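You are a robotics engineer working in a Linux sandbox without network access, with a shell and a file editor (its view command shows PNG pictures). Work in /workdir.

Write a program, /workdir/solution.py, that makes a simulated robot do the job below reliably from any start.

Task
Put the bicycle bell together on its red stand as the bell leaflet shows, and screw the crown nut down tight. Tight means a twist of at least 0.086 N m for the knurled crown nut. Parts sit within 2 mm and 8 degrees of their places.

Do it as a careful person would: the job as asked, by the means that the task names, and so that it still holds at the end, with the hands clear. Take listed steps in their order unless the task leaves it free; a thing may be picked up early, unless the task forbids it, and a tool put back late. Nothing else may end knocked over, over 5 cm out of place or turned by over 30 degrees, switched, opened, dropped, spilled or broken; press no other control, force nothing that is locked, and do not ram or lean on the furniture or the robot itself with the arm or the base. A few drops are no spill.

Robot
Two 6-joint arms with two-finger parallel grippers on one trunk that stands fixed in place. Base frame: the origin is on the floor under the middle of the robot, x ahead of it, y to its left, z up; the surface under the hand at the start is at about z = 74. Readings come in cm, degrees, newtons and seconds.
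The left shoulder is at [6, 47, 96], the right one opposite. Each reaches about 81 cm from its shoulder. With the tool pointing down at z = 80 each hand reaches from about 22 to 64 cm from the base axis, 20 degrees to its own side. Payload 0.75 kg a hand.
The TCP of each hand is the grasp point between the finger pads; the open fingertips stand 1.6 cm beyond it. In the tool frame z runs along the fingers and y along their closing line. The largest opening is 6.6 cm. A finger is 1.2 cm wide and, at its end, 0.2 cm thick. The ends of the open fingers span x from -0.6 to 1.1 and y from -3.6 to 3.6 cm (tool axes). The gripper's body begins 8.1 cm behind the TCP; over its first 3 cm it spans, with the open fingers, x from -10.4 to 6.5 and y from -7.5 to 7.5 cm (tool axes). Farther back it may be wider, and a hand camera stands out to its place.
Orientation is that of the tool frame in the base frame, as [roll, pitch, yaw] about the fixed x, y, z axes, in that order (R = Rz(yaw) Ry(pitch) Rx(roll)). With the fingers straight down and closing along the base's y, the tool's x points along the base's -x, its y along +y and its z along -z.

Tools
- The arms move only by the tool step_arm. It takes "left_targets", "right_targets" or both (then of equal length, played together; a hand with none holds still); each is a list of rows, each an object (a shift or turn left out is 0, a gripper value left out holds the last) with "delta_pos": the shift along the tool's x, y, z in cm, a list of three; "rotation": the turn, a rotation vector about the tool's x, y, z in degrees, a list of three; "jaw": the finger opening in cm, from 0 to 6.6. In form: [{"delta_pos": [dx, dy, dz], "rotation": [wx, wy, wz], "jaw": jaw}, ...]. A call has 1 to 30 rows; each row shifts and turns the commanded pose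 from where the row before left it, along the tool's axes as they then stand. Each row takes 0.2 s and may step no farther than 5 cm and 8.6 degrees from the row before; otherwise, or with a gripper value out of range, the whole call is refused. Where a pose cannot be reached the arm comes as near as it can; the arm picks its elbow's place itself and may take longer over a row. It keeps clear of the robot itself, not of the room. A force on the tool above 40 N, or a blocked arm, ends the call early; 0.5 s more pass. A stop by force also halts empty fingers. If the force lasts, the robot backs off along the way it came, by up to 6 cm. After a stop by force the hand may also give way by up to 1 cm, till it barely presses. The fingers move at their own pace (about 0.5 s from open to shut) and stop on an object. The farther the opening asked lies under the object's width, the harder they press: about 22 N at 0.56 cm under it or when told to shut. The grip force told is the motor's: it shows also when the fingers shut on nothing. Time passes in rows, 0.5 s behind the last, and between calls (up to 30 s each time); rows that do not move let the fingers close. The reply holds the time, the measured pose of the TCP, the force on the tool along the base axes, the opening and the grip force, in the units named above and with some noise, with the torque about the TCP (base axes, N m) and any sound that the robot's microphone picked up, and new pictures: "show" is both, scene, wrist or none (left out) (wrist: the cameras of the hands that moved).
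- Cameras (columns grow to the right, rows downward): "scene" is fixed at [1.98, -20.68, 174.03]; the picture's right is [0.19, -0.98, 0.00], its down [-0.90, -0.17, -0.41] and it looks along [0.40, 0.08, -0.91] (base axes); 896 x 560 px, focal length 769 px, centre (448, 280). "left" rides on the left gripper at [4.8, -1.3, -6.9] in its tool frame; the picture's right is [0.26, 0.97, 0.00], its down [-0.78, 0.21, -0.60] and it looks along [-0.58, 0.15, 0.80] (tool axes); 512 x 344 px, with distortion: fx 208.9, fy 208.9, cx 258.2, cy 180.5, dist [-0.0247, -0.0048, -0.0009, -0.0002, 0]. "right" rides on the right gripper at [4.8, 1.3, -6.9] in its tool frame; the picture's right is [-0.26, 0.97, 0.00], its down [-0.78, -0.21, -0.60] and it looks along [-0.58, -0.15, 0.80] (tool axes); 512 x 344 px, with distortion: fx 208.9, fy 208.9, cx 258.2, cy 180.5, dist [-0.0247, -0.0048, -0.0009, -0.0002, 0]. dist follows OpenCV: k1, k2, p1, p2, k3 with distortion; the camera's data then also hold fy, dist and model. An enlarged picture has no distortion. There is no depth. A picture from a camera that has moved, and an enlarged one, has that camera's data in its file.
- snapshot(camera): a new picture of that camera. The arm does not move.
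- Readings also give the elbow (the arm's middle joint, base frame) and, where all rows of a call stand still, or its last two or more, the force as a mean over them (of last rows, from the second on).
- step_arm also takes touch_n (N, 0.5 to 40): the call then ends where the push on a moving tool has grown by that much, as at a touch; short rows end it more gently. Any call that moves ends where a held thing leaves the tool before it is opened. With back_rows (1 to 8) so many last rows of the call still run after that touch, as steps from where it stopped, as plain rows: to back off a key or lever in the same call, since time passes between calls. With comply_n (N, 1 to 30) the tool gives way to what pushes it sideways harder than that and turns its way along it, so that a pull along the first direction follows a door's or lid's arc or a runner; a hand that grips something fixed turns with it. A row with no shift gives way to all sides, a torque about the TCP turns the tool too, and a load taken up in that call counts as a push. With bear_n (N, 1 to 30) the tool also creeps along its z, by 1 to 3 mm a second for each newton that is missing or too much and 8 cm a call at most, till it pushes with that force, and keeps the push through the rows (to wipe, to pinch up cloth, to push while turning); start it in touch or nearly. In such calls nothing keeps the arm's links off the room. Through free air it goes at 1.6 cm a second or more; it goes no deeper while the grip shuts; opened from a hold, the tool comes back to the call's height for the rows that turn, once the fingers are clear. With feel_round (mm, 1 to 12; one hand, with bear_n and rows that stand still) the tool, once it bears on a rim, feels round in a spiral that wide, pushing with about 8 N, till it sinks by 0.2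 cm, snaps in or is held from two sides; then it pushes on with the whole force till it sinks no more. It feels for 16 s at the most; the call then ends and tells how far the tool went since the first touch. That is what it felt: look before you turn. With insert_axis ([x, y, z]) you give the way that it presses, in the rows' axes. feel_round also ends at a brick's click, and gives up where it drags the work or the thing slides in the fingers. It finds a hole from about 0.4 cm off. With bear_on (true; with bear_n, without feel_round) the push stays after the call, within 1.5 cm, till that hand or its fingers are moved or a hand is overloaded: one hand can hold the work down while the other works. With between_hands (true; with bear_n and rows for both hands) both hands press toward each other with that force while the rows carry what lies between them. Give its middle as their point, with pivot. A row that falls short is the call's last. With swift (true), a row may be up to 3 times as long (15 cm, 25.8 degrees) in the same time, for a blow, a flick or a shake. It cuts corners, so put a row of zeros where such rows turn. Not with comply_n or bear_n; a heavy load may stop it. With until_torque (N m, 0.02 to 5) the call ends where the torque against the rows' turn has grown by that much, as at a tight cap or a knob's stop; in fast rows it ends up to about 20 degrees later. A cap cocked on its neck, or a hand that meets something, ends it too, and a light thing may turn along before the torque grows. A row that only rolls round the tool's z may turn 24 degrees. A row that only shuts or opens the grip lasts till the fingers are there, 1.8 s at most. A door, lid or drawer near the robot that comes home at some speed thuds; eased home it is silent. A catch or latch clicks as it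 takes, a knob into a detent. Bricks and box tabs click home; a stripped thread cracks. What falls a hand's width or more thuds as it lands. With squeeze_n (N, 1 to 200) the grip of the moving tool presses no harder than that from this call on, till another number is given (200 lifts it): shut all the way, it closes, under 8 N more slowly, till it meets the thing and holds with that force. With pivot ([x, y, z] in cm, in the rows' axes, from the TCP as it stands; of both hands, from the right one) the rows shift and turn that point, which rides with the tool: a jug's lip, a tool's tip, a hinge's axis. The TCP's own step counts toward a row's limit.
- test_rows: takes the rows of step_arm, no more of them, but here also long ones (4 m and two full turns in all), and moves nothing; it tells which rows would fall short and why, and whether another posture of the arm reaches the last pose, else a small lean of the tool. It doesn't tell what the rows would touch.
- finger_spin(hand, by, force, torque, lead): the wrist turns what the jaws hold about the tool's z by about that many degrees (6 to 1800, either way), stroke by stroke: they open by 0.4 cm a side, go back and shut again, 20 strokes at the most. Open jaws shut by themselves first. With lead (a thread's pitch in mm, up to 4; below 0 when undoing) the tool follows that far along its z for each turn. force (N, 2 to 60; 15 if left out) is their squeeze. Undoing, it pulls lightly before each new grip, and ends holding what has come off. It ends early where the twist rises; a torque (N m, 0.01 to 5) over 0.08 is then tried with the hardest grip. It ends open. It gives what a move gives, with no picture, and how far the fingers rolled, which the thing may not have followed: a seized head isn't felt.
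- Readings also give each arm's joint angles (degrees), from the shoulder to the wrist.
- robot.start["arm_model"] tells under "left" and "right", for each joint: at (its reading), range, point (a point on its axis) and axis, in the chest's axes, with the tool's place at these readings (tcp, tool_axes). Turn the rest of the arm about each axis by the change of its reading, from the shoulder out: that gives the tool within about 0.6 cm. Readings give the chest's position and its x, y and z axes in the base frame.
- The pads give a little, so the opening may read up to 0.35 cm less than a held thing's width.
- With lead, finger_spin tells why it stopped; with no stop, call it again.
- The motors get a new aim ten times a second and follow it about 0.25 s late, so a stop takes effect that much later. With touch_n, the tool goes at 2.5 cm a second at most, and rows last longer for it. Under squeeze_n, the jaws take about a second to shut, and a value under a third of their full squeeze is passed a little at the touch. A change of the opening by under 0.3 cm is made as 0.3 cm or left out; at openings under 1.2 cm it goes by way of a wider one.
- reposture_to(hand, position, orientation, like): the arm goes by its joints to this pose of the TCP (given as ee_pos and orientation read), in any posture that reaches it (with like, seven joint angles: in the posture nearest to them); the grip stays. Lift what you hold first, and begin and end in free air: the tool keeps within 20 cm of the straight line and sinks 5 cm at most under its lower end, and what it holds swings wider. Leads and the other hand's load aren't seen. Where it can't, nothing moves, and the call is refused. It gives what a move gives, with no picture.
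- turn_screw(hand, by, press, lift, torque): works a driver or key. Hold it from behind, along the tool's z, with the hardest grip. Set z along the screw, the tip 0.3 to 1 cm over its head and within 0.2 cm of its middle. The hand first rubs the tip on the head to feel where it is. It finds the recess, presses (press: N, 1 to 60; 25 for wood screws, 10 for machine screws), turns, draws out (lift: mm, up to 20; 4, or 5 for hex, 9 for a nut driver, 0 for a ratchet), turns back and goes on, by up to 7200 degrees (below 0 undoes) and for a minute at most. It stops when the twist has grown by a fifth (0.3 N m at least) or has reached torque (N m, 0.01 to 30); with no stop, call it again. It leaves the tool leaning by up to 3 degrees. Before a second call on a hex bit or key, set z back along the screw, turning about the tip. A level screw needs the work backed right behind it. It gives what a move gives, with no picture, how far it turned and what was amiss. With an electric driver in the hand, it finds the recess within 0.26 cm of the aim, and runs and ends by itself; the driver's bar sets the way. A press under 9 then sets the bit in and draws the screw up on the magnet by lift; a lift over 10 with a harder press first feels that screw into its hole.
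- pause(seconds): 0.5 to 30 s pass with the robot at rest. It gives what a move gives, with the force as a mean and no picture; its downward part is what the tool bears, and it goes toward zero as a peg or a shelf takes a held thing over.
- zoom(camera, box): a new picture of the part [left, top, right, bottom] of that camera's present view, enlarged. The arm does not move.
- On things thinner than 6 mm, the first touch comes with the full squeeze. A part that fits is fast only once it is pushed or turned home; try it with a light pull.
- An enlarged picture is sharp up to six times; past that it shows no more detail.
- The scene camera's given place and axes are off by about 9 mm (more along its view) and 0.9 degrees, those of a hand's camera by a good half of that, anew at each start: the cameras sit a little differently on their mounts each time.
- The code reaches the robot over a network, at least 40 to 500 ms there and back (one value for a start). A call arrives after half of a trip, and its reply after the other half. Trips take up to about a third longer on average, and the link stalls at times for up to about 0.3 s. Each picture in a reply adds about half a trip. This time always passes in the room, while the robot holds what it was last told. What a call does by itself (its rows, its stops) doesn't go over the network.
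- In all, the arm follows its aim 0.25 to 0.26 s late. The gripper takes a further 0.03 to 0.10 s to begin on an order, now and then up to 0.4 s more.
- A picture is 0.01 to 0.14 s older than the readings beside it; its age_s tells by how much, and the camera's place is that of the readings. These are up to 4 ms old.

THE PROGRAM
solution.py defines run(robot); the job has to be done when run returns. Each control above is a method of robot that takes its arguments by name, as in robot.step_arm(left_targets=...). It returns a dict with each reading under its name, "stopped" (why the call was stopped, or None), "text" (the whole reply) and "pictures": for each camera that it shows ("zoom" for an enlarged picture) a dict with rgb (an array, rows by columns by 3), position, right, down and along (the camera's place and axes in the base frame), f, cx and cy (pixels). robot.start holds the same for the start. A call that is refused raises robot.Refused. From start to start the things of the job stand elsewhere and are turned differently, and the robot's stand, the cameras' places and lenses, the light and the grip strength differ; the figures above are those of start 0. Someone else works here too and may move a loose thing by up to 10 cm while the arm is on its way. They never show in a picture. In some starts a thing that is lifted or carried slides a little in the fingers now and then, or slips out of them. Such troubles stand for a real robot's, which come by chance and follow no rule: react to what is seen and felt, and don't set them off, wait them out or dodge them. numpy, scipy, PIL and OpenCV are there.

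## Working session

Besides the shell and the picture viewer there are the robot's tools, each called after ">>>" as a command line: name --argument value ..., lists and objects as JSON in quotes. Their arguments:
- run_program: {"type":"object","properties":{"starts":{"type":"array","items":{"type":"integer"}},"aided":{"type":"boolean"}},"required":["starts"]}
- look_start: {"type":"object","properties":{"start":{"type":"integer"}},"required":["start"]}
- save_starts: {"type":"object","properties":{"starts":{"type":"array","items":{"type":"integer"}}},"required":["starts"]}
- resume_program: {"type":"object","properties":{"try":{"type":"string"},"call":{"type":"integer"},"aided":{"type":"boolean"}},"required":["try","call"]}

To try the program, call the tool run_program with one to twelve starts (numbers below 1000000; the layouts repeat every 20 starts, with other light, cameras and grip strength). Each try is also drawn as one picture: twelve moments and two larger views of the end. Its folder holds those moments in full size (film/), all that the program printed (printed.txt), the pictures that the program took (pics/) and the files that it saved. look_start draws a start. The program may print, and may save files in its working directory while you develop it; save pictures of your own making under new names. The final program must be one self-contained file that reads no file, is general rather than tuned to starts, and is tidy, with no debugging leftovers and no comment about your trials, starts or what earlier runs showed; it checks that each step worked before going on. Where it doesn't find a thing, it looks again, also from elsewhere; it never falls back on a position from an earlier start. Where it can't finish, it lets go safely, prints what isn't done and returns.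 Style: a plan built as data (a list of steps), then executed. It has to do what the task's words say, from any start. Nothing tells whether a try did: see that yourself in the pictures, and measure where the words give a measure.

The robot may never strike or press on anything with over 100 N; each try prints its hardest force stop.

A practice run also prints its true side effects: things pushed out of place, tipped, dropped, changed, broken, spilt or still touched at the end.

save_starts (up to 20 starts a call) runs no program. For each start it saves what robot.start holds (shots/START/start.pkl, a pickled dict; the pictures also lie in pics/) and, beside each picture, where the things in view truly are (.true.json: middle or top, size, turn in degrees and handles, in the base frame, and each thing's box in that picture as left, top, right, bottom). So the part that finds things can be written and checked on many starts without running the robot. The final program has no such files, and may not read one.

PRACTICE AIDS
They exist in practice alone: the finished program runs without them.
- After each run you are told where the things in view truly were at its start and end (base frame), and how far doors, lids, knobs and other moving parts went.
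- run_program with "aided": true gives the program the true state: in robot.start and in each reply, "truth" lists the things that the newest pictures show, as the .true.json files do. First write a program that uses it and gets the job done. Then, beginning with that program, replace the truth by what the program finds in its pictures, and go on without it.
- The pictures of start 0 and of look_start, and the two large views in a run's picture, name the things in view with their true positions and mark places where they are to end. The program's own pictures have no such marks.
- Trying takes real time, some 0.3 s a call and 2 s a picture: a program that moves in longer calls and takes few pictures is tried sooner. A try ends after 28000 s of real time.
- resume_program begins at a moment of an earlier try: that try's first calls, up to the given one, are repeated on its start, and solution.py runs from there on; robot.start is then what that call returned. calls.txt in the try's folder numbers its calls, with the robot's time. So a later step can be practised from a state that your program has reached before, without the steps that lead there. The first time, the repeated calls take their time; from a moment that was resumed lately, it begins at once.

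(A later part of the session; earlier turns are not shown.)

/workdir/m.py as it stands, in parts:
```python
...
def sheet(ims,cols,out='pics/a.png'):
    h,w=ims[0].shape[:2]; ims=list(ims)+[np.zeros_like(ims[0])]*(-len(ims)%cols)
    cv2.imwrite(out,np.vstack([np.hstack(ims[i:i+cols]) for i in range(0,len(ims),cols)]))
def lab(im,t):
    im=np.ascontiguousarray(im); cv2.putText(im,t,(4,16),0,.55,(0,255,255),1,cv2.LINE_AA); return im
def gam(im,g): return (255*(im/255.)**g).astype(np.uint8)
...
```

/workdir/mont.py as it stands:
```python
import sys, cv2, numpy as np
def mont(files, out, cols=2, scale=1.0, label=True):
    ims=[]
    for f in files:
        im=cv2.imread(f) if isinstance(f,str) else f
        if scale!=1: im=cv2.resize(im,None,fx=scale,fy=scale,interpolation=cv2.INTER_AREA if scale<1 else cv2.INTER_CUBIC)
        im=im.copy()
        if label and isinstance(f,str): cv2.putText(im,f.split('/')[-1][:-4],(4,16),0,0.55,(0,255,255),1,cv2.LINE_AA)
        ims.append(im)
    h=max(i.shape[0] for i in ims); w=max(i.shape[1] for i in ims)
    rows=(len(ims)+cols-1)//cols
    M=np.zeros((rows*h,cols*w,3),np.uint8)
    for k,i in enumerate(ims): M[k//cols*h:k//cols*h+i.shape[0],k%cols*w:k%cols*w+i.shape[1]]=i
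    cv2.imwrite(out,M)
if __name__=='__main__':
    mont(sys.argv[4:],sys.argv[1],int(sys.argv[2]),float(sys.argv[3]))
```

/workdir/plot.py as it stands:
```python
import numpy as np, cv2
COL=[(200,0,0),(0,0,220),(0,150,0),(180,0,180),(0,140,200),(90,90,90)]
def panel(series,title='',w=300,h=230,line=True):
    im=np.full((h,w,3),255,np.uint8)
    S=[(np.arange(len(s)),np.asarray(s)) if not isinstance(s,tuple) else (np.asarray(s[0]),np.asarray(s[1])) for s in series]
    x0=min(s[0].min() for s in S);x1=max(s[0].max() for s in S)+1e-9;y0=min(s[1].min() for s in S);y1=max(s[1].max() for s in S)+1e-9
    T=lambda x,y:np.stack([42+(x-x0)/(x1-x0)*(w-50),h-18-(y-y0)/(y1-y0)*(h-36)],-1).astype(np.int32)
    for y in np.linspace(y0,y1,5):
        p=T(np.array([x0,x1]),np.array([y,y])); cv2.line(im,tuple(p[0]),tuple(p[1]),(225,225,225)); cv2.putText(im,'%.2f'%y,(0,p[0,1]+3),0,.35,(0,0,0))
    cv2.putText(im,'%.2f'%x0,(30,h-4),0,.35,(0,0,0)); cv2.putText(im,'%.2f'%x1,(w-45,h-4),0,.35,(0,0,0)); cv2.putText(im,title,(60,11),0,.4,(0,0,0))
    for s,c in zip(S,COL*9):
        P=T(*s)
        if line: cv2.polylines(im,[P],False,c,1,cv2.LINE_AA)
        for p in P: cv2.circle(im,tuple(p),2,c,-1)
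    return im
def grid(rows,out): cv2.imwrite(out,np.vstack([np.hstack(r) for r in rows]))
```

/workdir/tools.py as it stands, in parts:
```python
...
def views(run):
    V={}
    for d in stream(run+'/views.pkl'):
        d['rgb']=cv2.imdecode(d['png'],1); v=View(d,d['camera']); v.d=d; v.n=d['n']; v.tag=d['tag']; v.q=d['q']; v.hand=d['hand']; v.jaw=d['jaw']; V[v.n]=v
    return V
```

```bash
cd /workdir && cat dev/kit.py dev/room.py dev/cal.py dev/e11.py
```

```text
# ---------------------------------------------------------------- the kit

BOARD, TABLE = (-14.0, 12.0, -26.0, 26.0), -0.9
BELL = np.array([0.0, 0.0, 7.0])
PLATE = 6.21
LEVER_PIN, GEAR_PIN, SPRING_PIN, EAR_PIN = (-1.7, -0.8), (-0.1, 1.5), (0.9, -1.6), (0.12, 1.02)

FOOT = soft_box(-4.5, 4.5, -6.5, 6.5, 0.0, 1.98, 0.27)
CRADLE = join([soft_box(x, x + 0.79, y, y + 1.58, 1.7, 5.19, 0.25) for x in (-1.49, 0.7) for y in (-5.79, 4.21)])
HANDLEBAR = lathe([(0, -6.39), (1.06, -6.39), (1.06, 6.39), (0, 6.39)], count=32).at(pose((0, 0, 4.33)) @ about(0, 90))
BASE = join([lathe([(0, 5.92), (2.7, 5.92), (2.7, PLATE), (0, PLATE)], count=48),
             loft([[(*(2.55 * a), PLATE), (*(2.55 * a), 6.51), (*(2.7 * a), 6.51), (*(2.7 * a), PLATE)]
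                   for a in circle(40, -94, 176)]),
             pin(0.53, PLATE, 6.49, 0), pin(0.38, 6.49, 8.75, 0.05), pin(0.245, 8.75, 9.7, 0.105),
             pin(0.2, PLATE, 7.08, 0.08, LEVER_PIN), pin(0.2, PLATE, 7.08, 0.08, GEAR_PIN),
             pin(0.35, PLATE, 6.45, 0, SPRING_PIN), pin(0.15, 6.45, 7.07, 0.07, SPRING_PIN)])
STAND = FOOT + CRADLE + HANDLEBAR + BASE
SURROUNDINGS = join([box(0, 0.5, -50, -5, 0, 33).at(pose((16.2, 0, TABLE)) @ about(1, 36)), box(16, 30, -5, 45, 4.5, 5)])

# Each part has its origin where its bore meets its underside.
LEVER = join([prism([(2.5, -0.43), (2.5, 0.43), (0.56, 0.43), (0.47, 1.05), (0.14, 1.35), (-0.2, 1.09), (-0.28, 0.46), (-0.49, 0.15),
                     *teeth(191.9 + 4.83 * np.arange(-2, 3), 4.83, 2.24, 2.37, 0.8, 0.25), (-0.27, -0.43)], 0, 0.24, (0, 0)),
              tube(0.26, 0.435, 0.24, 0.67), pin(0.15, 0.24, 0.85, 0.07, EAR_PIN), soft_box(2.3, 3.79, -0.47, 0.51, 0, 1.5, 0.23)])
SPRING = join([tube(0.245, 0.35, 0, 0.29, (-1, 0)), tube(0.245, 0.35, 0, 0.29, (1, 0)),
               pin(0.26, -0.57, 0.57, 0).at(pose((0, 0, 0.3)) @ about(1, 90)).weighted(np.array([0.3, 0]))])
GEAR = cog(22, 0.226, 0.838, 0.935, 0.76, 0.3, 0.5).at(pose((0, 0, 0.3))) + tube(0.226, 0.45, 0, 0.3).weighted(0.2)
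PINION = cog(14, 0.407, 0.565, 0.662, 0.74, 0.29, 0.62)
WING = soft_box(0.59, 2.04, -0.48, 0.48, 0, 0.25, 0.06) + pin(0.18, 0.25, 0.85, 0.07, (1.5, 0))
ROTOR = bush(0.41, 0.675, 0.99) + WING + WING.at(spun(180))
RING = bush(0.268, 0.644, 0.395)
NUT = cog(20, 0.25, 0.739, 0.803, 0.73, 0.42, 0.905) + lathe(circle(6, 0, 90) * (0.725, 0.33) + (0, 0.905), count=20, crease=0)


# ---------------------------------------------------------------- keeping clear

DOWN = about(1, 180)
ATTITUDES = np.array([about(2, yaw) @ about(1, pitch) @ about(0, roll) @ DOWN for yaw in range(0, 360, 15)
                      for pitch in range(-45, 46, 9) for roll in range(-30, 31, 10)])


def floor(points, margin=0.1):
    x, y = points[..., 0], points[..., 1]
    on_board = (x > BOARD[0] - margin) & (x < BOARD[1] + margin) & (y > BOARD[2] - margin) & (y < BOARD[3] + margin)
    return np.where(on_board, 0.0, TABLE)


def between(start, end, count):
    """Poses on the straight way from one pose to another, without the first."""
    step = gap(end, start, start[:3, 3])
    return np.array([nudge(step * k / count, start[:3, 3]) @ start for k in range(1, count + 1)])


class Room:
    """What the hands have to keep clear of, as named clouds of points."""

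    def __init__(self):
        self.clouds = {'base': BASE.cloud(0.14), 'stand': (FOOT + CRADLE + HANDLEBAR).cloud(0.5),
                       'surroundings': SURROUNDINGS.cloud(2.0)}

    def points(self, skip=()):
        return np.concatenate([cloud for name, cloud in self.clouds.items() if name not in skip])

    def clearance(self, hands, narrow, wide, skip=()):
        """For each pose of the hand, how near the gripper comes to anything."""
        corners = apply(hands, gripper_corners(wide))
        points = self.points(skip)
        points = points[np.linalg.norm(points - hands[:, :3, 3].mean(0), axis=1) < 22 + np.ptp(hands[:, :3, 3], axis=0).max()]
        nearest = np.min(corners[..., 2] - floor(corners, 0.3), axis=1)
        return np.minimum(nearest, gripper_distance(apply(inverse(hands), points), narrow, wide).min(1, initial=9))

    def load_clearance(self, hands, load, skip=()):
        """For each pose of the hand, how near the points that it carries come to anything."""
        points = apply(hands, load)
        distance = cKDTree(self.points(skip)).query(points, distance_upper_bound=3)[0]
        return np.minimum(distance, points[..., 2] - floor(points)).min(1)

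    def route(self, arm, goal, jaw, load=None):
        """Joint angles that lead to the goal, rising as little as keeps the hand and its load clear."""
        start, best = arm.pose, (-np.inf, None)
        for rise in (0, 2, 4, 7, 11, 16):
            ends = []
            for end in (start, goal):
                height = min(rise, max(20 - end[2, 3], 0))
                inward = unit((arm.shoulder - end[:3, 3]) * (1, 1, 0)) * max(height - 4, 0) * 0.4
                ends.append(arm.joints_for(between(end, pose(UP * height + inward) @ end, 4)))
            count = int(np.abs(ends[1][-1] - ends[0][-1]).max() / 4) + 6
            path = np.r_[ends[0], np.linspace(ends[0][-1], ends[1][-1], count), ends[1][::-1], arm.joints_for(goal)[None]]
            hands = arm.hand_at(path)
            room = self.clearance(hands, min(jaw, arm.jaw), max(jaw, arm.jaw))
            if load is not None:
                room = np.minimum(room, self.load_clearance(hands, load))
            away = np.minimum(*(np.linalg.norm(hands[:, :3, 3] - end[:3, 3], axis=1) + least
                                for end, least in ((start, min(room[0], 0.4) - 0.2), (goal, min(room[-1], 0.4) - 0.2))))
            spare = np.min(room - np.minimum(away * np.where(away > 0, 0.4, 1), 2.0)) - 3 * np.any(path[:, 2] < 16)
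            if spare > best[0]:
                best = spare, path
            if spare >= 0:
                break
        return best[1]

    def go(self, arm, goal, jaw=None, load=None):
        arm.follow(self.route(arm, goal, arm.jaw if jaw is None else jaw, load), jaw=jaw)
        arm.halt()

    def vantage(self, arm, point, distance, cost, margin=1.5):
        """The cheapest free pose from which the camera sees the point between the open fingers."""
        eye = inverse(arm.palm)[:3, 3]
        hands = pose(point) @ ATTITUDES @ pose(-eye - distance * unit((0.6, 0, 0.9) - eye))
        joints = arm.joints_for(hands)
        allowed = arm.chain.allows(joints)
        hands, joints = hands[allowed], joints[allowed]
        order = np.argsort(cost(unit(apply(hands, eye) - point), joints))
        for first in range(0, len(order), 20):
            batch = hands[order[first:first + 20]]
            free = batch[self.clearance(batch, WIDEST, WIDEST) > margin]
            if len(free):
                return free[0]
        return None

    def park(self, arm):
        self.go(arm, arm.hand_at(np.array([-15.0 * arm.side, -15, 110, 0, 85, 0])), WIDEST)


# ---------------------------------------------------------------- calibration

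# Views of the stand: its distance from the camera, and the wrist's three angles.
STAND_VIEWS = ((25, 0, 70, 0), (22, 0, 50, -50), (21, 25, 75, -110), (20, 0, 75, -160), (20, -25, 60, -60), (19, 0, 35, 20),
               (19, 25, 65, 70), (18, -15, 70, 150), (30, 0, 100, 90))


def red_patches(view):
    """The places where the stand may be, by the red patches of a picture, the likeliest first."""
    red, green, blue = cv2.GaussianBlur(view.rgb, (0, 0), 1.5).astype(float).transpose(2, 0, 1) + 4
    mask = (red > 1.55 * green) & (red - green > 3.5 * (green - blue)) & (red > 35)
    mask = cv2.morphologyEx(mask.astype(np.uint8), cv2.MORPH_CLOSE, np.ones((11, 11), np.uint8))
    found = []
    for contour in cv2.findContours(mask, cv2.RETR_EXTERNAL, cv2.CHAIN_APPROX_SIMPLE)[0]:
        flat = view.on_level(contour[:, 0], 1.7)[:, :2].astype(np.float32)
        middle, size, _ = cv2.minAreaRect(flat)
        found.append((np.linalg.norm(np.sort(size) - (10, 14)), np.array([*middle, 0])))
    return [place for misfit, place in sorted(found, key=lambda item: item[0])[:3] if misfit < 9
            and np.linalg.norm(place) < 25]


def best_fit(view, mesh, guess, covariance, enough, tries, **options):
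    best, spread = Match(guess), np.linalg.cholesky(covariance)
    for _ in range(tries):
        match = fit([view], mesh, guess, spread, **options)
        if match.score > 0.2 and np.trace(covariance[:3, :3]) > 0.1:
            match = fit([view], mesh, match.pose, np.array([0.1, 0.1, 0.1, 0.7, 0.7, 0.7]), **options)
        best = max(best, match, key=lambda m: m.score)
        if best.score > enough:
            break
    return best


def find_stand(arm, room):
    """Looks down at the table till the stand is recognised, and ties the arm to it."""
    for waist, shoulder, elbow, pitch in ((-57, 25, 55, 108), (-45, 20, 62, 115), (-35, 15, 70, 105), (-45, 5, 80, 85)):
        arm.follow([np.array([waist * arm.side, shoulder, elbow, 0, pitch, 0])], jaw=WIDEST)
        arm.halt()
        wide = arm.picture(apply(arm.camera_at(arm.q), (0, 0, 30)), 60)
        for place in red_patches(wide):
            view = arm.picture(place + 4 * UP, 24)
            match = best_fit(view, STAND, pose(place), np.diag([0.6, 0.6, 1, 3, 3, 3]) ** 2, 0.5, 8, cover=view.fingers,
                             pivot=place + 4 * UP)
            note('stand?', place, match.score)  #D
            if match.score > 0.38:
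                arm.learn(view, match, BELL)
                return
    raise Setback('the red stand was not found')


def see_stand(arm, cover=None, span=13, tries=6):
    view = arm.picture(BELL - 2.5 * UP, span)
    cover = view.fingers if cover is None else view.fingers + cover
    return view, best_fit(view, STAND, pose(), arm.doubt(arm.q, BELL), 0.45, tries, cover=cover, pivot=BELL)


def calibrate(arm, room):
    find_stand(arm, room)
    for distance, roll, pitch, spin in STAND_VIEWS:
        wish = np.array([roll * arm.side, pitch, spin * arm.side])
        goal = room.vantage(arm, BELL - 2 * UP, distance, lambda _, q: np.linalg.norm((q[:, 3:] - wish) * (1, 1, 0.5), axis=1), 3)
        if goal is not None:
            room.go(arm, goal)
            view, match = see_stand(arm)
            show(view, STAND.at(match.pose), 'stand %.2f' % match.score)  #D
            if match.score > 0.38:
                arm.learn(view, match, BELL)
    if len(arm.sightings) < 6:
        raise Setback('the stand was not seen well enough')


def find_fingertips(arm, room):
    """Measures where the fingers are from the camera, with the bare board behind them."""
    for y in (17, 10, 22):
        room.go(arm, room.vantage(arm, np.array([-3.0, y * arm.side, 0]), 17, lambda sight, q: np.abs(q[:, 5]) / 200 - sight[:, 2]))
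        seen = []
        for jaw in (2.0, WIDEST):
            arm.grip(jaw)
            view = arm.picture(apply(arm.pose, (-0.6, 0, -0.8)), 6.5 if jaw > 3 else 4)
            seen.append((view, arm.jaw))
        step, covariance = np.zeros(6), np.diag([0.4, 0.4, 0.5, 0.6, 0.6, 0.6]) ** 2
        scores = []
        for view, jaw in seen[::-1] + seen:
            view.camera = inverse(arm.palm)
            belief = Belief(nudge(step, np.zeros(3)), covariance)
            match = best_fit(view, fingers(jaw, 2), belief.pose, covariance + 1e-5 * np.eye(6), 0.8, 6)
            scores.append(match.score)
            belief.take(match, 1e-5 * np.eye(6))
            step, covariance = gap(belief.pose, pose(), np.zeros(3)), belief.covariance
            show(view, fingers(jaw, 2).at(belief.pose), 'fingers %.2f' % match.score)  #D
        note('fingers', step, scores)  #D
        if min(scores[2:]) > 0.65:
            arm.palm = arm.palm @ belief.pose
            return
    raise Setback('the fingertips were not seen well enough')
def run(robot):
    room=Room(); arms=[Arm(robot,h) for h in ('left','right')]
    for a in arms: a.halt(); room.park(a)
    T={}
    for t in robot.step_arm(left_targets=[{}],show='scene')['truth']+robot.start['truth']: T.setdefault(t['name'],np.array(t['centre']))
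    S=T['bell stand']*(1,1,0)+(0,0,74.9)
    names={'thumb lever':'lever','return spring':'spring','white gear':'gear','brass pinion':'pinion','green rotor':'rotor','striker ring':'ring','chrome dome':'dome','knurled crown nut':'nut'}
    for a in arms:
        _LOG['tag']='cal'; calibrate(a,room); note(a.errors); find_fingertips(a,room)
        for i in range(3):
            goal=room.vantage(a,BELL,14,lambda s,q:np.abs(q[:,5]-a.side*(-150,-120,-40,-150)[i])/100+np.abs(q[:,3])/50+np.maximum(58-q[:,2],0)/20-s[:,2]); room.go(a,goal)
            _LOG['tag']='settle'; t=a.time; note('arrived',a.q,gap(goal,a.pose,goal[:3,3])); a.settle(goal,.02,.04); note('settle',a.time-t)
            for k in range(7):
                a.creep(pose((0,0,-.4))@goal,(0,0,0)); note('   down',gap(a.pose,goal,goal[:3,3]))
            g=pose((0,0,2))@goal; a.follow(a.joints_for(between(a.pose,g,4)),.15); note('up',gap(a.pose,g,g[:3,3]))
            a.follow(a.joints_for(between(a.pose,goal,4)),.15); note('down',gap(a.pose,goal,goal[:3,3]))
            _LOG['tag']='cal'; a.halt()
        for nm,short in names.items():
            if nm not in T: continue
            P=T[nm]-S
            if (P[1]+S[1]>0)!=(a.hand=='left'): continue
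            _LOG['tag']=short
            for az,el in ((0,90),(180,50),(90,50),(0,55),(-90,50),(-135*a.side,30)):
                d=np.array([*(circle(1,az,az+360)[0]*np.cos(np.radians(el))),np.sin(np.radians(el))])
                g=room.vantage(a,P,14,lambda s,q:np.degrees(np.arccos(np.clip(s@d,-1,1)))+np.abs(q-a.q).max(1)/20)
                if g is None: continue
                room.go(a,g); a.picture(P,{'lever':7,'dome':7.5}.get(short,3))
        _LOG['tag']='support'
        if a.side<0:
            for P in ((-8,-16,.5),(-8,-23,.5),(5,-20,.5),(-8,-8,.5),(0,-13,.5)):
                P=np.array(P)
                for az,el in ((0,90),(180,45),(-90,45)):
                    d=np.array([*(circle(1,az,az+360)[0]*np.cos(np.radians(el))),np.sin(np.radians(el))])
                    g=room.vantage(a,P,16,lambda s,q:np.degrees(np.arccos(np.clip(s@d,-1,1)))+np.abs(q-a.q).max(1)/20,3.5)
                    if g is not None: room.go(a,g); a.picture(P,8)
        room.park(a)
    pickle.dump((T,S),open('truth.pkl','wb'))
```

```bash
cd /workdir; cat tools.py m.py fake.py; ls; ls runs | tail -20; ls runs/017_start1 | head -30
```

```text
import pickle,sys,time,glob,os
exec(open('/workdir/dev/geo.py').read()); exec(open('/workdir/dev/vis.py').read())
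np.set_printoptions(precision=3, suppress=True, linewidth=200)
from mont import mont
def loadviews(run):
    V={}
    for d in pickle.load(open(run+'/log.pkl','rb')):
        d['rgb']=cv2.imread(run+'/'+d['name']+'.png')[:,:,::-1].copy()
        U,_,W=np.linalg.svd(np.stack([d['right'],d['down'],d['along']],1))
        v=View(d,pose(d['position'],U@W)); v.d=d; v.read=v.camera.copy(); V[d['name']]=v
    return V
def overlay(v,mesh,cover=None,k=2,crop=None,text='',gain=1.):
    im=cv2.resize(np.clip(v.rgb[:,:,::-1]*float(gain),0,255).astype(np.uint8),None,fx=k,fy=k,interpolation=cv2.INTER_CUBIC)
    P=v.outline(mesh,cover,4./k*1.5)[0]; uv=(v.project(P)[0]+.5)*k-.5
    for p in uv: cv2.circle(im,tuple(np.round(p*4).astype(int)),3,(0,255,0),-1,cv2.LINE_AA,2)
    if crop is not None:
        c=(uv.min(0)+uv.max(0))/2 if len(uv) else np.array(im.shape[1::-1])/2
        im=cv2.getRectSubPix(im,crop,(float(c[0]),float(c[1])))
    cv2.putText(im,text,(4,16),0,.55,(0,255,255),1,cv2.LINE_AA)
    return im
def bundle(groups,build,par,free,widths=(3,2,1.5,1,1),prior=.1,cover=None):
    """groups: [views, pose, spread]; refines shape parameters and one pose for each group"""
    par=dict(par)
    for width in widths:
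        M=build(par); Ms=[build({**par,k:par[k]+1e-4}) for k in free]
        n=len(free); H=np.eye(n)/prior**2; g=np.zeros(n); blocks=[]
        for G in groups:
            views,T,spread=G[:3]; A=[];B=[];W=[];Y=[]
            for v in views:
                P,N,w,e,sh=v.outline(M.at(T),cover(v) if cover else None,3.)
                if not len(P): continue
                off,cl=v.steps(P,N,int(3*width)+2); near=cl*np.exp(-.5*(off/width)**2); tot=near.sum(1)
                R=v.rates(P,N,T[:3,3]); pt=lambda m:m.edges[e,0]*(1-sh[:,None])+m.edges[e,1]*sh[:,None]
                A.append(np.stack([np.sum(((pt(m)-pt(M))/1e-4)@T[:3,:3].T*R[:,:3],1) for m in Ms],1)); B.append(R*spread)
                W.append(w*tot/(tot+.25)); Y.append((near*off).sum(1)/(tot+1e-9))
            A,B,W,Y=map(np.concatenate,(A,B,W,Y)); C=np.linalg.inv((B.T*W)@B+np.eye(6)); AB=(A.T*W)@B
            H+=(A.T*W)@A-AB@C@AB.T; g+=A.T@(W*Y)-AB@C@(B.T@(W*Y)); blocks.append((C,AB,B.T@(W*Y)))
        d=np.linalg.solve(H,g)
        for k,x in zip(free,d): par[k]+=x
        for G,(C,AB,b) in zip(groups,blocks): G[1]=nudge(G[2]*(C@(b-AB.T@d)),G[1][:3,3])@G[1]
    sd=np.sqrt(np.diag(np.linalg.inv(H)))
    print(', '.join('%s=%.3f(%d)'%(k,par[k],s*1000) for k,s in zip(free,sd)))
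    return par
def general(par,free,items,widths,verbose=True):
    """items: (view, build(par)->mesh in the view's world, cover(par) or None); free: {name: sigma}"""
    par=dict(par); p0=dict(par); keys=list(free); sg=np.array([free[k] for k in keys])
    for width in widths:
        H=np.diag(1/sg**2); g=np.array([p0[k]-par[k] for k in keys])/sg**2; sc=[]
        for v,build,cover,*dep in items:
            M=build(par); P,N,w,e,sh=v.outline(M,cover(par) if cover else None,3.)
            if not len(P): continue
            off,cl=v.steps(P,N,int(2.5*width)+2); near=cl*np.exp(-.5*(off/width)**2); tot=near.sum(1)
            R=v.rates(P,N,np.zeros(3))[:,:3]; pt=lambda m:m.edges[e,0]*(1-sh[:,None])+m.edges[e,1]*sh[:,None]
            A=np.stack([np.sum((pt(build({**par,k:par[k]+1e-4}))-pt(M))/1e-4*R,1) if (not dep or dep[0](k)) else np.zeros(len(P)) for k in keys],1)
            W=w*tot/(tot+.25)/max(1,width/2)**2; Y=(near*off).sum(1)/(tot+1e-9)
            H+=(A.T*W)@A; g+=A.T@(W*Y); sc.append((w*near.max(1)).sum()/w.sum())
        for k,x in zip(keys,np.linalg.solve(H,g)): par[k]+=x
    sd=np.sqrt(np.diag(np.linalg.inv(H)))
    if verbose: print(np.round(sc,2)); print(', '.join('%s=%.3f(%d)'%(k,par[k],s*1000) for k,s in zip(keys,sd) if not k.startswith('_')))
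    return par
def six(par,n): return np.array([par[n+str(i)] for i in range(6)])
def addsix(par,free,n,sg,val=np.zeros(6)):
    for i in range(6): par[n+str(i)]=val[i]; free[n+str(i)]=sg[i//3]
def stream(path):
    out=[]
    with open(path,'rb') as f:
        while True:
            try: out.append(pickle.load(f))
            except EOFError: return out
def views(run):
    V={}
    for d in stream(run+'/views.pkl'):
        d['rgb']=cv2.imdecode(d['png'],1); v=View(d,d['camera']); v.d=d; v.n=d['n']; v.tag=d['tag']; v.q=d['q']; v.hand=d['hand']; v.jaw=d['jaw']; V[v.n]=v
    return V
from tools import *
def sheet(ims,cols,out='pics/a.png'):
    h,w=ims[0].shape[:2]; ims=list(ims)+[np.zeros_like(ims[0])]*(-len(ims)%cols)
    cv2.imwrite(out,np.vstack([np.hstack(ims[i:i+cols]) for i in range(0,len(ims),cols)]))
def lab(im,t):
    im=np.ascontiguousarray(im); cv2.putText(im,t,(4,16),0,.55,(0,255,255),1,cv2.LINE_AA); return im
def gam(im,g): return (255*(im/255.)**g).astype(np.uint8)
if __name__=='__main__':
    ims=[]
    for r in sys.argv[3:]:
        for v in views('runs/'+r).values():
            if v.tag in sys.argv[1].split(','): ims.append(lab(gam(v.rgb[:,:,::-1],float(sys.argv[2])),'%s %d %s'%(r,v.n,v.tag)))
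    sheet(ims,4 if len(ims)>9 else 3)
def rect(v,T,ext,k=150,g=.7,step=.5):
    """picture of the plane z=0 of pose T; ext=(x0,x1,y0,y1)"""
    x0,x1,y0,y1=ext; X,Y=np.meshgrid(np.arange(x0,x1,1/k),np.arange(y1,y0,-1/k))
    uv=v.project(apply(T,np.stack([X,Y,0*X],-1).reshape(-1,3)))[0].reshape(*X.shape,2).astype(np.float32)
    im=gam(cv2.remap(v.rgb[:,:,::-1],uv,None,cv2.INTER_CUBIC),g)
    for x in np.arange(np.ceil(x0/step)*step,x1,step):
        for y in np.arange(np.ceil(y0/step)*step,y1,step): cv2.drawMarker(im,(int((x-x0)*k),int((y1-y)*k)),(0,0,255) if x or y else (255,0,0),0,7)
        cv2.putText(im,'%g'%x,(int((x-x0)*k)-8,im.shape[0]-4),0,.4,(255,0,0))
    for y in np.arange(np.ceil(y0/step)*step,y1,step): cv2.putText(im,'%g'%y,(2,int((y1-y)*k)+4),0,.4,(255,0,0))
    return im
def tri(items):
    A=np.zeros((3,3)); b=np.zeros(3)
    for v,p in items:
        d=unit(v.rays(p)); M=np.eye(3)-np.outer(d,d); A+=M; b+=M@v.eye
    return np.linalg.solve(A,b)
# a picture-less stand-in for the robot, for catching plain errors
import pickle,numpy as np,os
os.makedirs('/tmp/w',exist_ok=True); os.chdir('/tmp/w')
exec(open('/workdir/solution.py').read())
st=pickle.load(open('/workdir/shots/1/start.pkl','rb'))
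class R: start=st
a=Arm(R,'left'); b=Arm(R,'right'); print(a.q,st['left_joint angles'],b.q,st['right_joint angles'],a.chain.upper,a.chain.fore,a.chain.last,a.chain.bend,a.palm,a.pose)
room=Room(); print({k:len(v) for k,v in room.clouds.items()})
import time
for arm in (a,b):
  for distance, roll, pitch, spin in STAND_VIEWS:
    t=time.time(); wish = np.array([roll * arm.side, pitch, spin * arm.side])
    goal = room.vantage(arm, BELL - 2 * UP, distance, lambda _, q: np.linalg.norm((q[:, 3:] - wish) * (1, 1, 0.5), axis=1))
    p=room.route(arm,goal,6.6); print(arm.joints_for(goal),goal[:3,3],len(p),arm.hand_at(p)[:,2,3].max(),time.time()-t); arm.q=p[-1]
for q in ((-45, 20, 62,0, 105,0),[-15.0, -15, 110, 0, 85, 0]): print(a.hand_at(np.array(q))[:3,3],a.camera_at(np.array(q))[:3,2:].T)
__pycache__
an1.py
an10.py
an11.py
an12.py
an2.py
an3.py
an4.py
an5.py
an6.py
an7.py
an8.py
an9.py
ba0.py
build.sh
cal0.py
crop.py
dev
fake.py
fing.pkl
fing0.py
fing1.py
m.py
mont.py
pics
plot.py
runs
s1.py
s2.py
s3.py
s4.py
s5.py
s6.py
shape.py
shots
solution.py
stand.pkl
stand0.py
stand1.py
stand2.pkl
stand2.py
start0
tools.py
010_start17
010_start9
011_start1
011_start3
012_start1
012_start13
013_start1
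013_start14
013_start6
014_start21
014_start26
015_start21
015_start26
015_start33
016_start21
016_start33
017_start1
017_start14
017_start17
017_start8
calls.txt
film
film.png
log.txt
pics
printed.txt
s001.jpg
s002.jpg
s003.jpg
s004.jpg
s005.jpg
s006.jpg
s007.jpg
s008.jpg
s009.jpg
s010.jpg
s011.jpg
s012.jpg
s013.jpg
s014.jpg
s015.jpg
s016.jpg
s017.jpg
s018.jpg
s019.jpg
s020.jpg
s021.jpg
s022.jpg
s023.jpg
s024.jpg
```

```bash
cd /workdir && ls shots/0 shots/0/pics start0/pics; python3 -c "
import json
for s in range(20):
    import glob
    T={}
    for f in sorted(glob.glob('shots/%d/pics/*.true.json'%s)):
        d=json.load(open(f))
        d=d if isinstance(d,list) else d.get('things',d)
        for t in d: T.setdefault(t['name'],t)
    if s==0: print(json.dumps(T['thumb lever']),json.dumps(T['chrome dome']),list(T))
    S=T['bell stand']['centre']
    print(s,S[:2],[(n.split()[-1],[round(a-b,1) for a,b in zip(T[n]['centre'],[S[0],S[1],74.9])],[T[n].get(k) for k in T[n] if k in('turn','tilt','yaw')]) for n in ('thumb lever','return spring','chrome dome','knurled crown nut') if n in T])
"
```

```text
shots/0:
pics
start.pkl

shots/0/pics:
000_left.json
000_left.png
000_left.true.json
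000_right.json
000_right.png
000_right.true.json
000_scene.json
000_scene.png
000_scene.true.json

start0/pics:
000_left.json
000_left.png
000_right.json
000_right.png
000_scene.json
000_scene.png
{"name": "thumb lever", "centre": [50.6, -33.3, 74.7], "size": [5.0, 4.6, 1.5], "yaw": 52.0, "tilt": 0, "foot_top_z": [74.0, 75.5]} {"name": "chrome dome", "centre": [53.1, 0.6, 76.0], "size": [5.8, 5.8, 2.2], "yaw": -5.0, "tilt": 0, "foot_top_z": [74.9, 77.0], "box": [105, 109, 140, 125]} ['thumb lever', 'return spring', 'white gear', 'brass pinion', 'green rotor', 'striker ring', 'chrome dome', 'knurled crown nut', 'bell stand', 'bell board', 'folded orange t-shirt']
0 [44.0, -4.0] [('lever', [6.6, -29.3, -0.2], [52.0, 0]), ('spring', [1.7, -10.9, 0.3], [-16.0, 0]), ('dome', [9.1, 4.6, 1.1], [-5.0, 0]), ('nut', [7.4, 13.5, 0.6], [-136.0, 0])]
1 [44.0, 1.0] [('lever', [-11.0, -9.2, 0.7], [31.0, 0]), ('spring', [-10.1, 7.1, 0.3], [-58.0, 0]), ('dome', [0.9, -14.0, 1.1], [166.0, 0]), ('nut', [-9.3, -17.4, 0.6], [-27.0, 0])]
2 [44.0, -4.0] [('lever', [3.8, -27.8, 0.4], [126.0, 11]), ('spring', [8.2, -19.5, 0.3], [-10.0, 0]), ('dome', [-12.5, -24.1, 1.0], [-7.0, 15]), ('nut', [3.6, 10.4, 0.6], [13.0, 0])]
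3 [39.0, 6.0] [('lever', [9.8, 0.9, 0.7], [120.0, 0]), ('spring', [-12.2, 0.9, 0.3], [-1.0, 0]), ('dome', [-0.4, -23.7, 1.1], [-110.0, 0]), ('nut', [-7.9, -5.3, 0.6], [13.0, 0])]
4 [44.0, -4.0] [('lever', [10.6, -1.7, 0.7], [-36.0, 0]), ('spring', [11.4, -9.0, 0.3], [174.0, 0]), ('dome', [2.7, -18.7, 1.1], [78.0, 0]), ('nut', [6.5, 10.4, 0.6], [95.0, 0])]
5 [49.0, 1.0] [('lever', [-9.5, -29.3, -0.2], [163.0, 0]), ('spring', [-13.9, -12.7, 0.3], [140.0, 0]), ('dome', [10.5, -11.1, 1.1], [110.0, 0]), ('nut', [-8.9, -6.8, 0.6], [-83.0, 0])]
6 [49.0, 6.0] [('lever', [-12.9, -16.0, 0.7], [171.0, 0]), ('spring', [-12.4, 8.6, 0.3], [-149.0, 0]), ('dome', [6.3, -32.7, 0.2], [36.0, 0]), ('nut', [0.2, -18.9, 0.6], [58.0, 0])]
7 [39.0, 6.0] [('lever', [3.9, -25.5, 0.7], [160.0, 0]), ('spring', [12.6, -4.1, 0.0], [-164.0, 29]), ('dome', [7.0, -13.4, 1.1], [126.0, 0]), ('nut', [10.8, -21.1, 0.6], [-171.0, 0])]
8 [44.0, 6.0] [('lever', [0.8, -30.6, -0.2], [74.0, 0]), ('spring', [-4.4, -22.2, 0.3], [34.0, 0]), ('dome', [10.6, 0.7, 1.1], [164.0, 0]), ('nut', [7.2, -20.2, 0.6], [30.0, 0])]
9 [44.0, -4.0] [('lever', [-2.1, 19.3, 0.7], [164.0, 0]), ('spring', [-14.8, -2.6, -0.6], [100.0, 106]), ('dome', [0.3, -12.4, 1.1], [-107.0, 0]), ('nut', [-15.2, -9.2, -0.3], [167.0, 0])]
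10 [44.0, -4.0] [('lever', [-2.8, -11.7, 0.7], [-110.0, 0]), ('spring', [-13.0, -2.1, 0.3], [13.0, 0]), ('dome', [-12.3, -30.1, 0.2], [-58.0, 0]), ('nut', [-8.1, -15.0, 1.5], [-169.0, 0])]
11 [44.0, -4.0] [('lever', [8.1, 14.3, 0.7], [-127.0, 0]), ('spring', [0.3, -25.9, 0.3], [75.0, 0]), ('dome', [7.2, -12.2, 1.1], [28.0, 0]), ('nut', [-12.2, 1.5, 0.6], [26.0, 0])]
12 [44.0, 6.0] [('lever', [-10.8, -27.3, 0.3], [-121.0, 23]), ('spring', [-11.3, -16.2, 0.3], [137.0, 0]), ('dome', [8.2, 14.0, 1.1], [-71.0, 0]), ('nut', [-1.9, -17.1, 0.6], [121.0, 0])]
13 [39.0, 1.0] [('lever', [-6.0, -23.4, 0.7], [-177.0, 0]), ('spring', [-10.1, -1.2, 0.3], [-128.0, 0]), ('dome', [6.6, -20.0, 1.1], [-109.0, 0]), ('nut', [9.8, -6.0, 0.6], [161.0, 0])]
14 [39.0, -9.0] [('lever', [-9.1, 5.2, 0.7], [77.0, 0]), ('spring', [-3.3, -28.2, -0.6], [-96.0, 0]), ('dome', [6.0, -25.3, 1.1], [-135.0, 0]), ('nut', [13.7, -3.0, -0.1], [-85.0, 90])]
15 [44.0, -4.0] [('lever', [5.3, 17.0, 0.7], [-156.0, 0]), ('spring', [-11.9, -16.3, 0.3], [-13.0, 0]), ('dome', [12.3, 6.8, 1.0], [71.0, 18]), ('nut', [6.6, -13.0, 0.6], [-35.0, 0])]
16 [49.0, 1.0] [('lever', [-5.5, -26.6, 0.6], [-2.0, 19]), ('spring', [3.3, -27.1, -0.6], [-144.0, 0]), ('dome', [-12.9, 5.0, 1.1], [-169.0, 0]), ('nut', [-12.2, -17.9, 0.6], [-153.0, 0])]
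17 [44.0, 11.0] [('lever', [3.0, -29.4, -0.4], [36.0, 90]), ('spring', [-6.3, -9.9, 0.3], [-159.0, 0]), ('dome', [-10.9, -3.6, 1.1], [-59.0, 0]), ('nut', [8.5, 0.4, 0.6], [-52.0, 0])]
18 [39.0, -9.0] [('lever', [12.2, -21.6, 0.7], [-171.0, 0]), ('spring', [7.6, -1.7, 0.3], [149.0, 0]), ('dome', [-11.3, 5.2, 1.1], [98.0, 0])]
19 [44.0, -4.0] [('lever', [-14.5, -0.8, 0.6], [165.0, 24]), ('spring', [9.8, -2.6, 0.3], [-67.0, 0]), ('dome', [-2.7, -17.7, 1.1], [-127.0, 0]), ('nut', [9.9, -12.0, 0.6], [94.0, 0])]
```

View /workdir/start0/pics/000_scene.png

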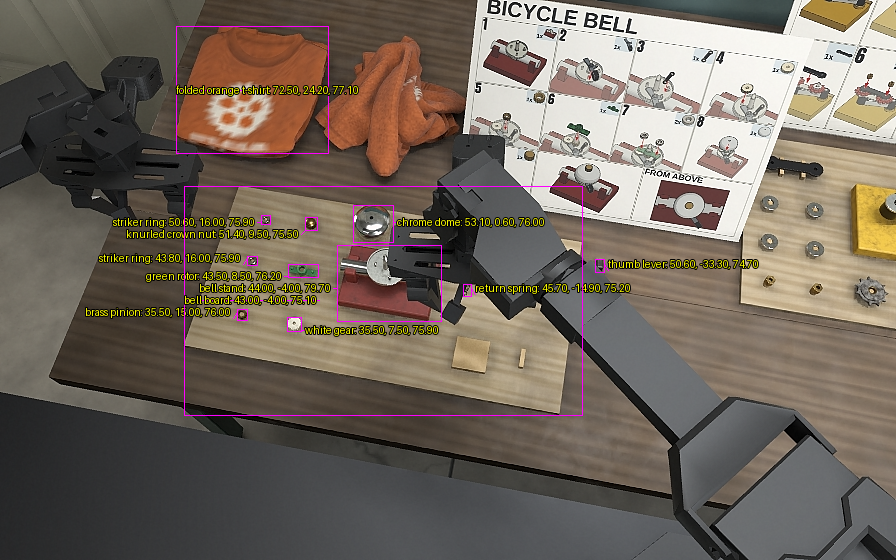

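```bash
cd /workdir && grep -v learn runs/017_start17/log.txt | head -60; tail -2 runs/017_start*/log.txt; head -c 1500 runs/017_start17/printed.txt; sed -n 100,110p runs/017_start17/calls.txt | cut -c1-250; cat an12.py
```

```text
[18 0] stand? [ 2.364 12.163  0.   ] 0.483
[75 2] [  0.855  -0.072   0.054  -3.341   0.066   3.372   0.763  -0.162   0.043  -0.053   0.166   0.241   0.046 -10.694   0.153  -0.085   0.053   0.212]
[87 2] fingers [-0.807  0.157 -0.008  0.241 -0.371 -0.149] [0.958 0.858 0.873 0.925]
[97 2] arrived [ -44.363   25.234   94.706    1.986   39.629 -152.426] [ 0.144 -0.006  0.248 -0.116 -0.127 -0.028]
[113 2]    settled 4 [-0.014 -0.014 -0.015  0.114  0.211 -0.031]
[113 2] settle 16.100
[117 2]    down [-0.002 -0.048 -0.046 -0.168 -0.292 -0.182]
[121 2]    down [-0.033  0.01  -0.132 -0.068 -0.208 -0.27 ]
[125 2]    down [-0.004  0.009 -0.155 -0.055 -0.196 -0.301]
[129 2]    down [ 0.01   0.002 -0.18  -0.088 -0.169 -0.274]
[133 2]    down [ 0.032 -0.02  -0.22  -0.075 -0.155 -0.275]
[137 2]    down [ 0.018  0.006 -0.299 -0.038 -0.141 -0.279]
[142 2]    down [ 0.016  0.005 -0.351 -0.015 -0.096 -0.273]
[145 2] up [-0.113 -0.115 -0.099  0.159  0.16  -0.211]
[148 2] down [ 0.036 -0.025  0.005 -0.018  0.118 -0.059]
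[153 2] arrived [ -43.371   29.881   84.284   -0.986   53.096 -119.508] [-0.014 -0.034 -0.05  -0.082 -0.165 -0.193]
[157 2]    settled 1 [ 0.004  0.012 -0.029 -0.11  -0.072 -0.173]
[157 2] settle 4.000
[161 2]    down [ 0.012 -0.022 -0.016 -0.043  0.085  0.292]
[165 2]    down [-0.022  0.017 -0.139  0.08   0.215  0.285]
[169 2]    down [-0.016  0.02  -0.188  0.127  0.264  0.286]
[173 2]    down [ 0.003  0.002 -0.204  0.111  0.246  0.288]
[177 2]    down [ 0.056 -0.05  -0.276 -0.026  0.088  0.313]
[181 2]    down [-0.018 -0.033 -0.361  0.013  0.252  0.323]
[185 2]    down [ 0.009 -0.045 -0.386 -0.053  0.218  0.389]
[189 2] up [ 0.023 -0.1    0.005 -0.002  0.044 -0.14 ]
[191 2] down [-0.137  0.038 -0.15  -0.024  0.066 -0.028]
[199 2] arrived [-41.891  33.884  76.781  -5.023  63.687 -41.145] [-0.01   0.029 -0.048 -0.246 -0.395 -0.181]
[255 2]    settled 14 [ 0.002  0.013  0.002 -0.347 -0.365 -0.009]
[255 2] settle 56.800
[259 2]    down [-0.036  0.045 -0.148  0.428  0.543  0.087]
[263 2]    down [-0.005  0.015 -0.151  0.409  0.524  0.085]
[267 3]    down [ 0.02  -0.017 -0.21   0.37   0.475  0.091]
[271 3]    down [ 0.03  -0.009 -0.302  0.387  0.513  0.116]
[276 3]    down [ 0.018 -0.026 -0.4    0.448  0.594  0.104]
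[280 3]    down [ 0.004  0.007 -0.404  0.488  0.602  0.103]
[284 3]    down [-0.021  0.02  -0.338  0.517  0.648  0.084]
[287 3] up [-0.105  0.087  0.073  0.155  0.161 -0.091]
[290 3] down [-0.008 -0.09  -0.034  0.061  0.093 -0.008]
[648 5] stand? [-2.071 13.88   0.   ] 0.511
[706 8] [  0.187   0.115   0.07   -1.472  -0.214   3.827   0.932   0.419  -0.048   0.49    0.184   0.234  -0.149 -10.677   0.062  -0.287  -0.056   0.047]
[717 8] fingers [-0.98  -0.319 -0.093 -0.625 -0.377 -0.068] [0.936 0.894 0.898 0.913]
[727 8] arrived [ 55.416  46.579  62.201   5.292  33.597 157.096] [ 0.131 -0.077 -0.008 -0.138  0.167 -0.329]
[753 8]    settled 7 [-0.016 -0.    -0.009 -0.177  0.302 -0.025]
[753 8] settle 25.400
[757 8]    down [-0.069 -0.057 -0.26   0.099 -0.171  0.008]
[761 8]    down [-0.049 -0.048 -0.28   0.07  -0.152  0.005]
[765 8]    down [ 0.01   0.021 -0.192  0.145 -0.202  0.002]
[769 8]    down [ 0.025  0.022 -0.319  0.17  -0.243  0.005]
[773 8]    down [-0.036 -0.018 -0.433  0.179 -0.115 -0.052]
[777 8]    down [ 0.009  0.004 -0.352  0.266 -0.157 -0.079]
[781 8]    down [-0.013  0.014 -0.39   0.348 -0.092 -0.12 ]
[784 8] up [ 0.069 -0.106 -0.147  0.172  0.227 -0.08 ]
[787 8] down [-0.095  0.091  0.041  0.087 -0.195 -0.041]
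[793 8] arrived [ 55.921  48.769  56.383   3.78   40.291 115.416] [-0.047  0.014 -0.005  0.217  0.121 -0.225]
[912 8]    settled 29 [-0.025 -0.015 -0.054  0.241  0.122 -0.103]
[912 8] settle 119.400
[917 8]    down [-0.032 -0.063 -0.246 -0.346 -0.157  0.131]
[921 8]    down [ 0.016  0.053 -0.184 -0.326 -0.185  0.178]
[925 8]    down [ 0.019  0.019 -0.314 -0.329 -0.019  0.14 ]
100 208.2 s reposture_to
101 211.1 s pause
102 212.2 s reposture_to
103 215.2 s pause
104 216.3 s reposture_to
105 219.2 s pause
106 220.4 s reposture_to
107 223.3 s pause
108 224.4 s reposture_to
109 227.3 s pause
110 228.4 s reposture_to
from tools import *
from plot import *
exec(open('dev/dbg.py').read()); exec(open('dev/arm.py').read())
st=pickle.load(open('shots/1/start.pkl','rb')); ch=Chain(st,'left')
G=[]
for run in sys.argv[1:]:
    T=stream(run+'/trace.pkl'); D=[]
    for a,b,c in zip(T,T[1:],T[2:]):
        if b[7]=='settle' and a[0]==b[0]==c[0] and np.all(b[2]==c[2]):
            r,p=ch.holding(a[3]); D.append((b[2]-r,b[3]-a[3],c[3]-b[3],p,a[3]))
    G.append(np.array(D)); print(G[-1][:,3].mean(0))
rows=[[panel([(g[:,0,j],g[:,k,j]) for g in G],'j%d %s'%(j+1,['','kick','hold'][k]),w=330,h=330,line=False) for j in range(6)] for k in (1,2)]
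grid(rows,'pics/a.png')tail: option used in invalid context -- 2
```

```bash
cd /workdir && export OMP_NUM_THREADS=1 OPENBLAS_NUM_THREADS=1 && python3 -c "
from m import *
V=views('runs/017_start8'); ims=[]
for tag in ('gear','pinion','rotor','ring'):
    vs=[v for v in V.values() if v.tag==tag]; print(tag,len(vs),vs[0].rgb.shape,vs[0].f)
    for v in (vs[1],vs[-1]): ims.append(lab(gam(v.rgb[:,:,::-1],.8),tag))
sheet(ims,4)
"; for r in runs/017*; do tail -n 1 $r/log.txt; done
```

```text
gear 6 (346, 512, 3) 1248.5
pinion 6 (346, 512, 3) 1248.5
rotor 6 (346, 512, 3) 1245.7
ring 6 (346, 512, 3) 1245.7
[750 7] down [ 0.028  0.046 -0.11  -0.294  0.079 -0.071]
[717 8] down [ 0.003 -0.024 -0.087  0.057 -0.026  0.146]
[1018 8] down [-0.015 -0.129 -0.155 -0.036 -0.028 -0.039]
[663 6] down [ 0.054 -0.005 -0.083 -0.025 -0.039 -0.118]
```

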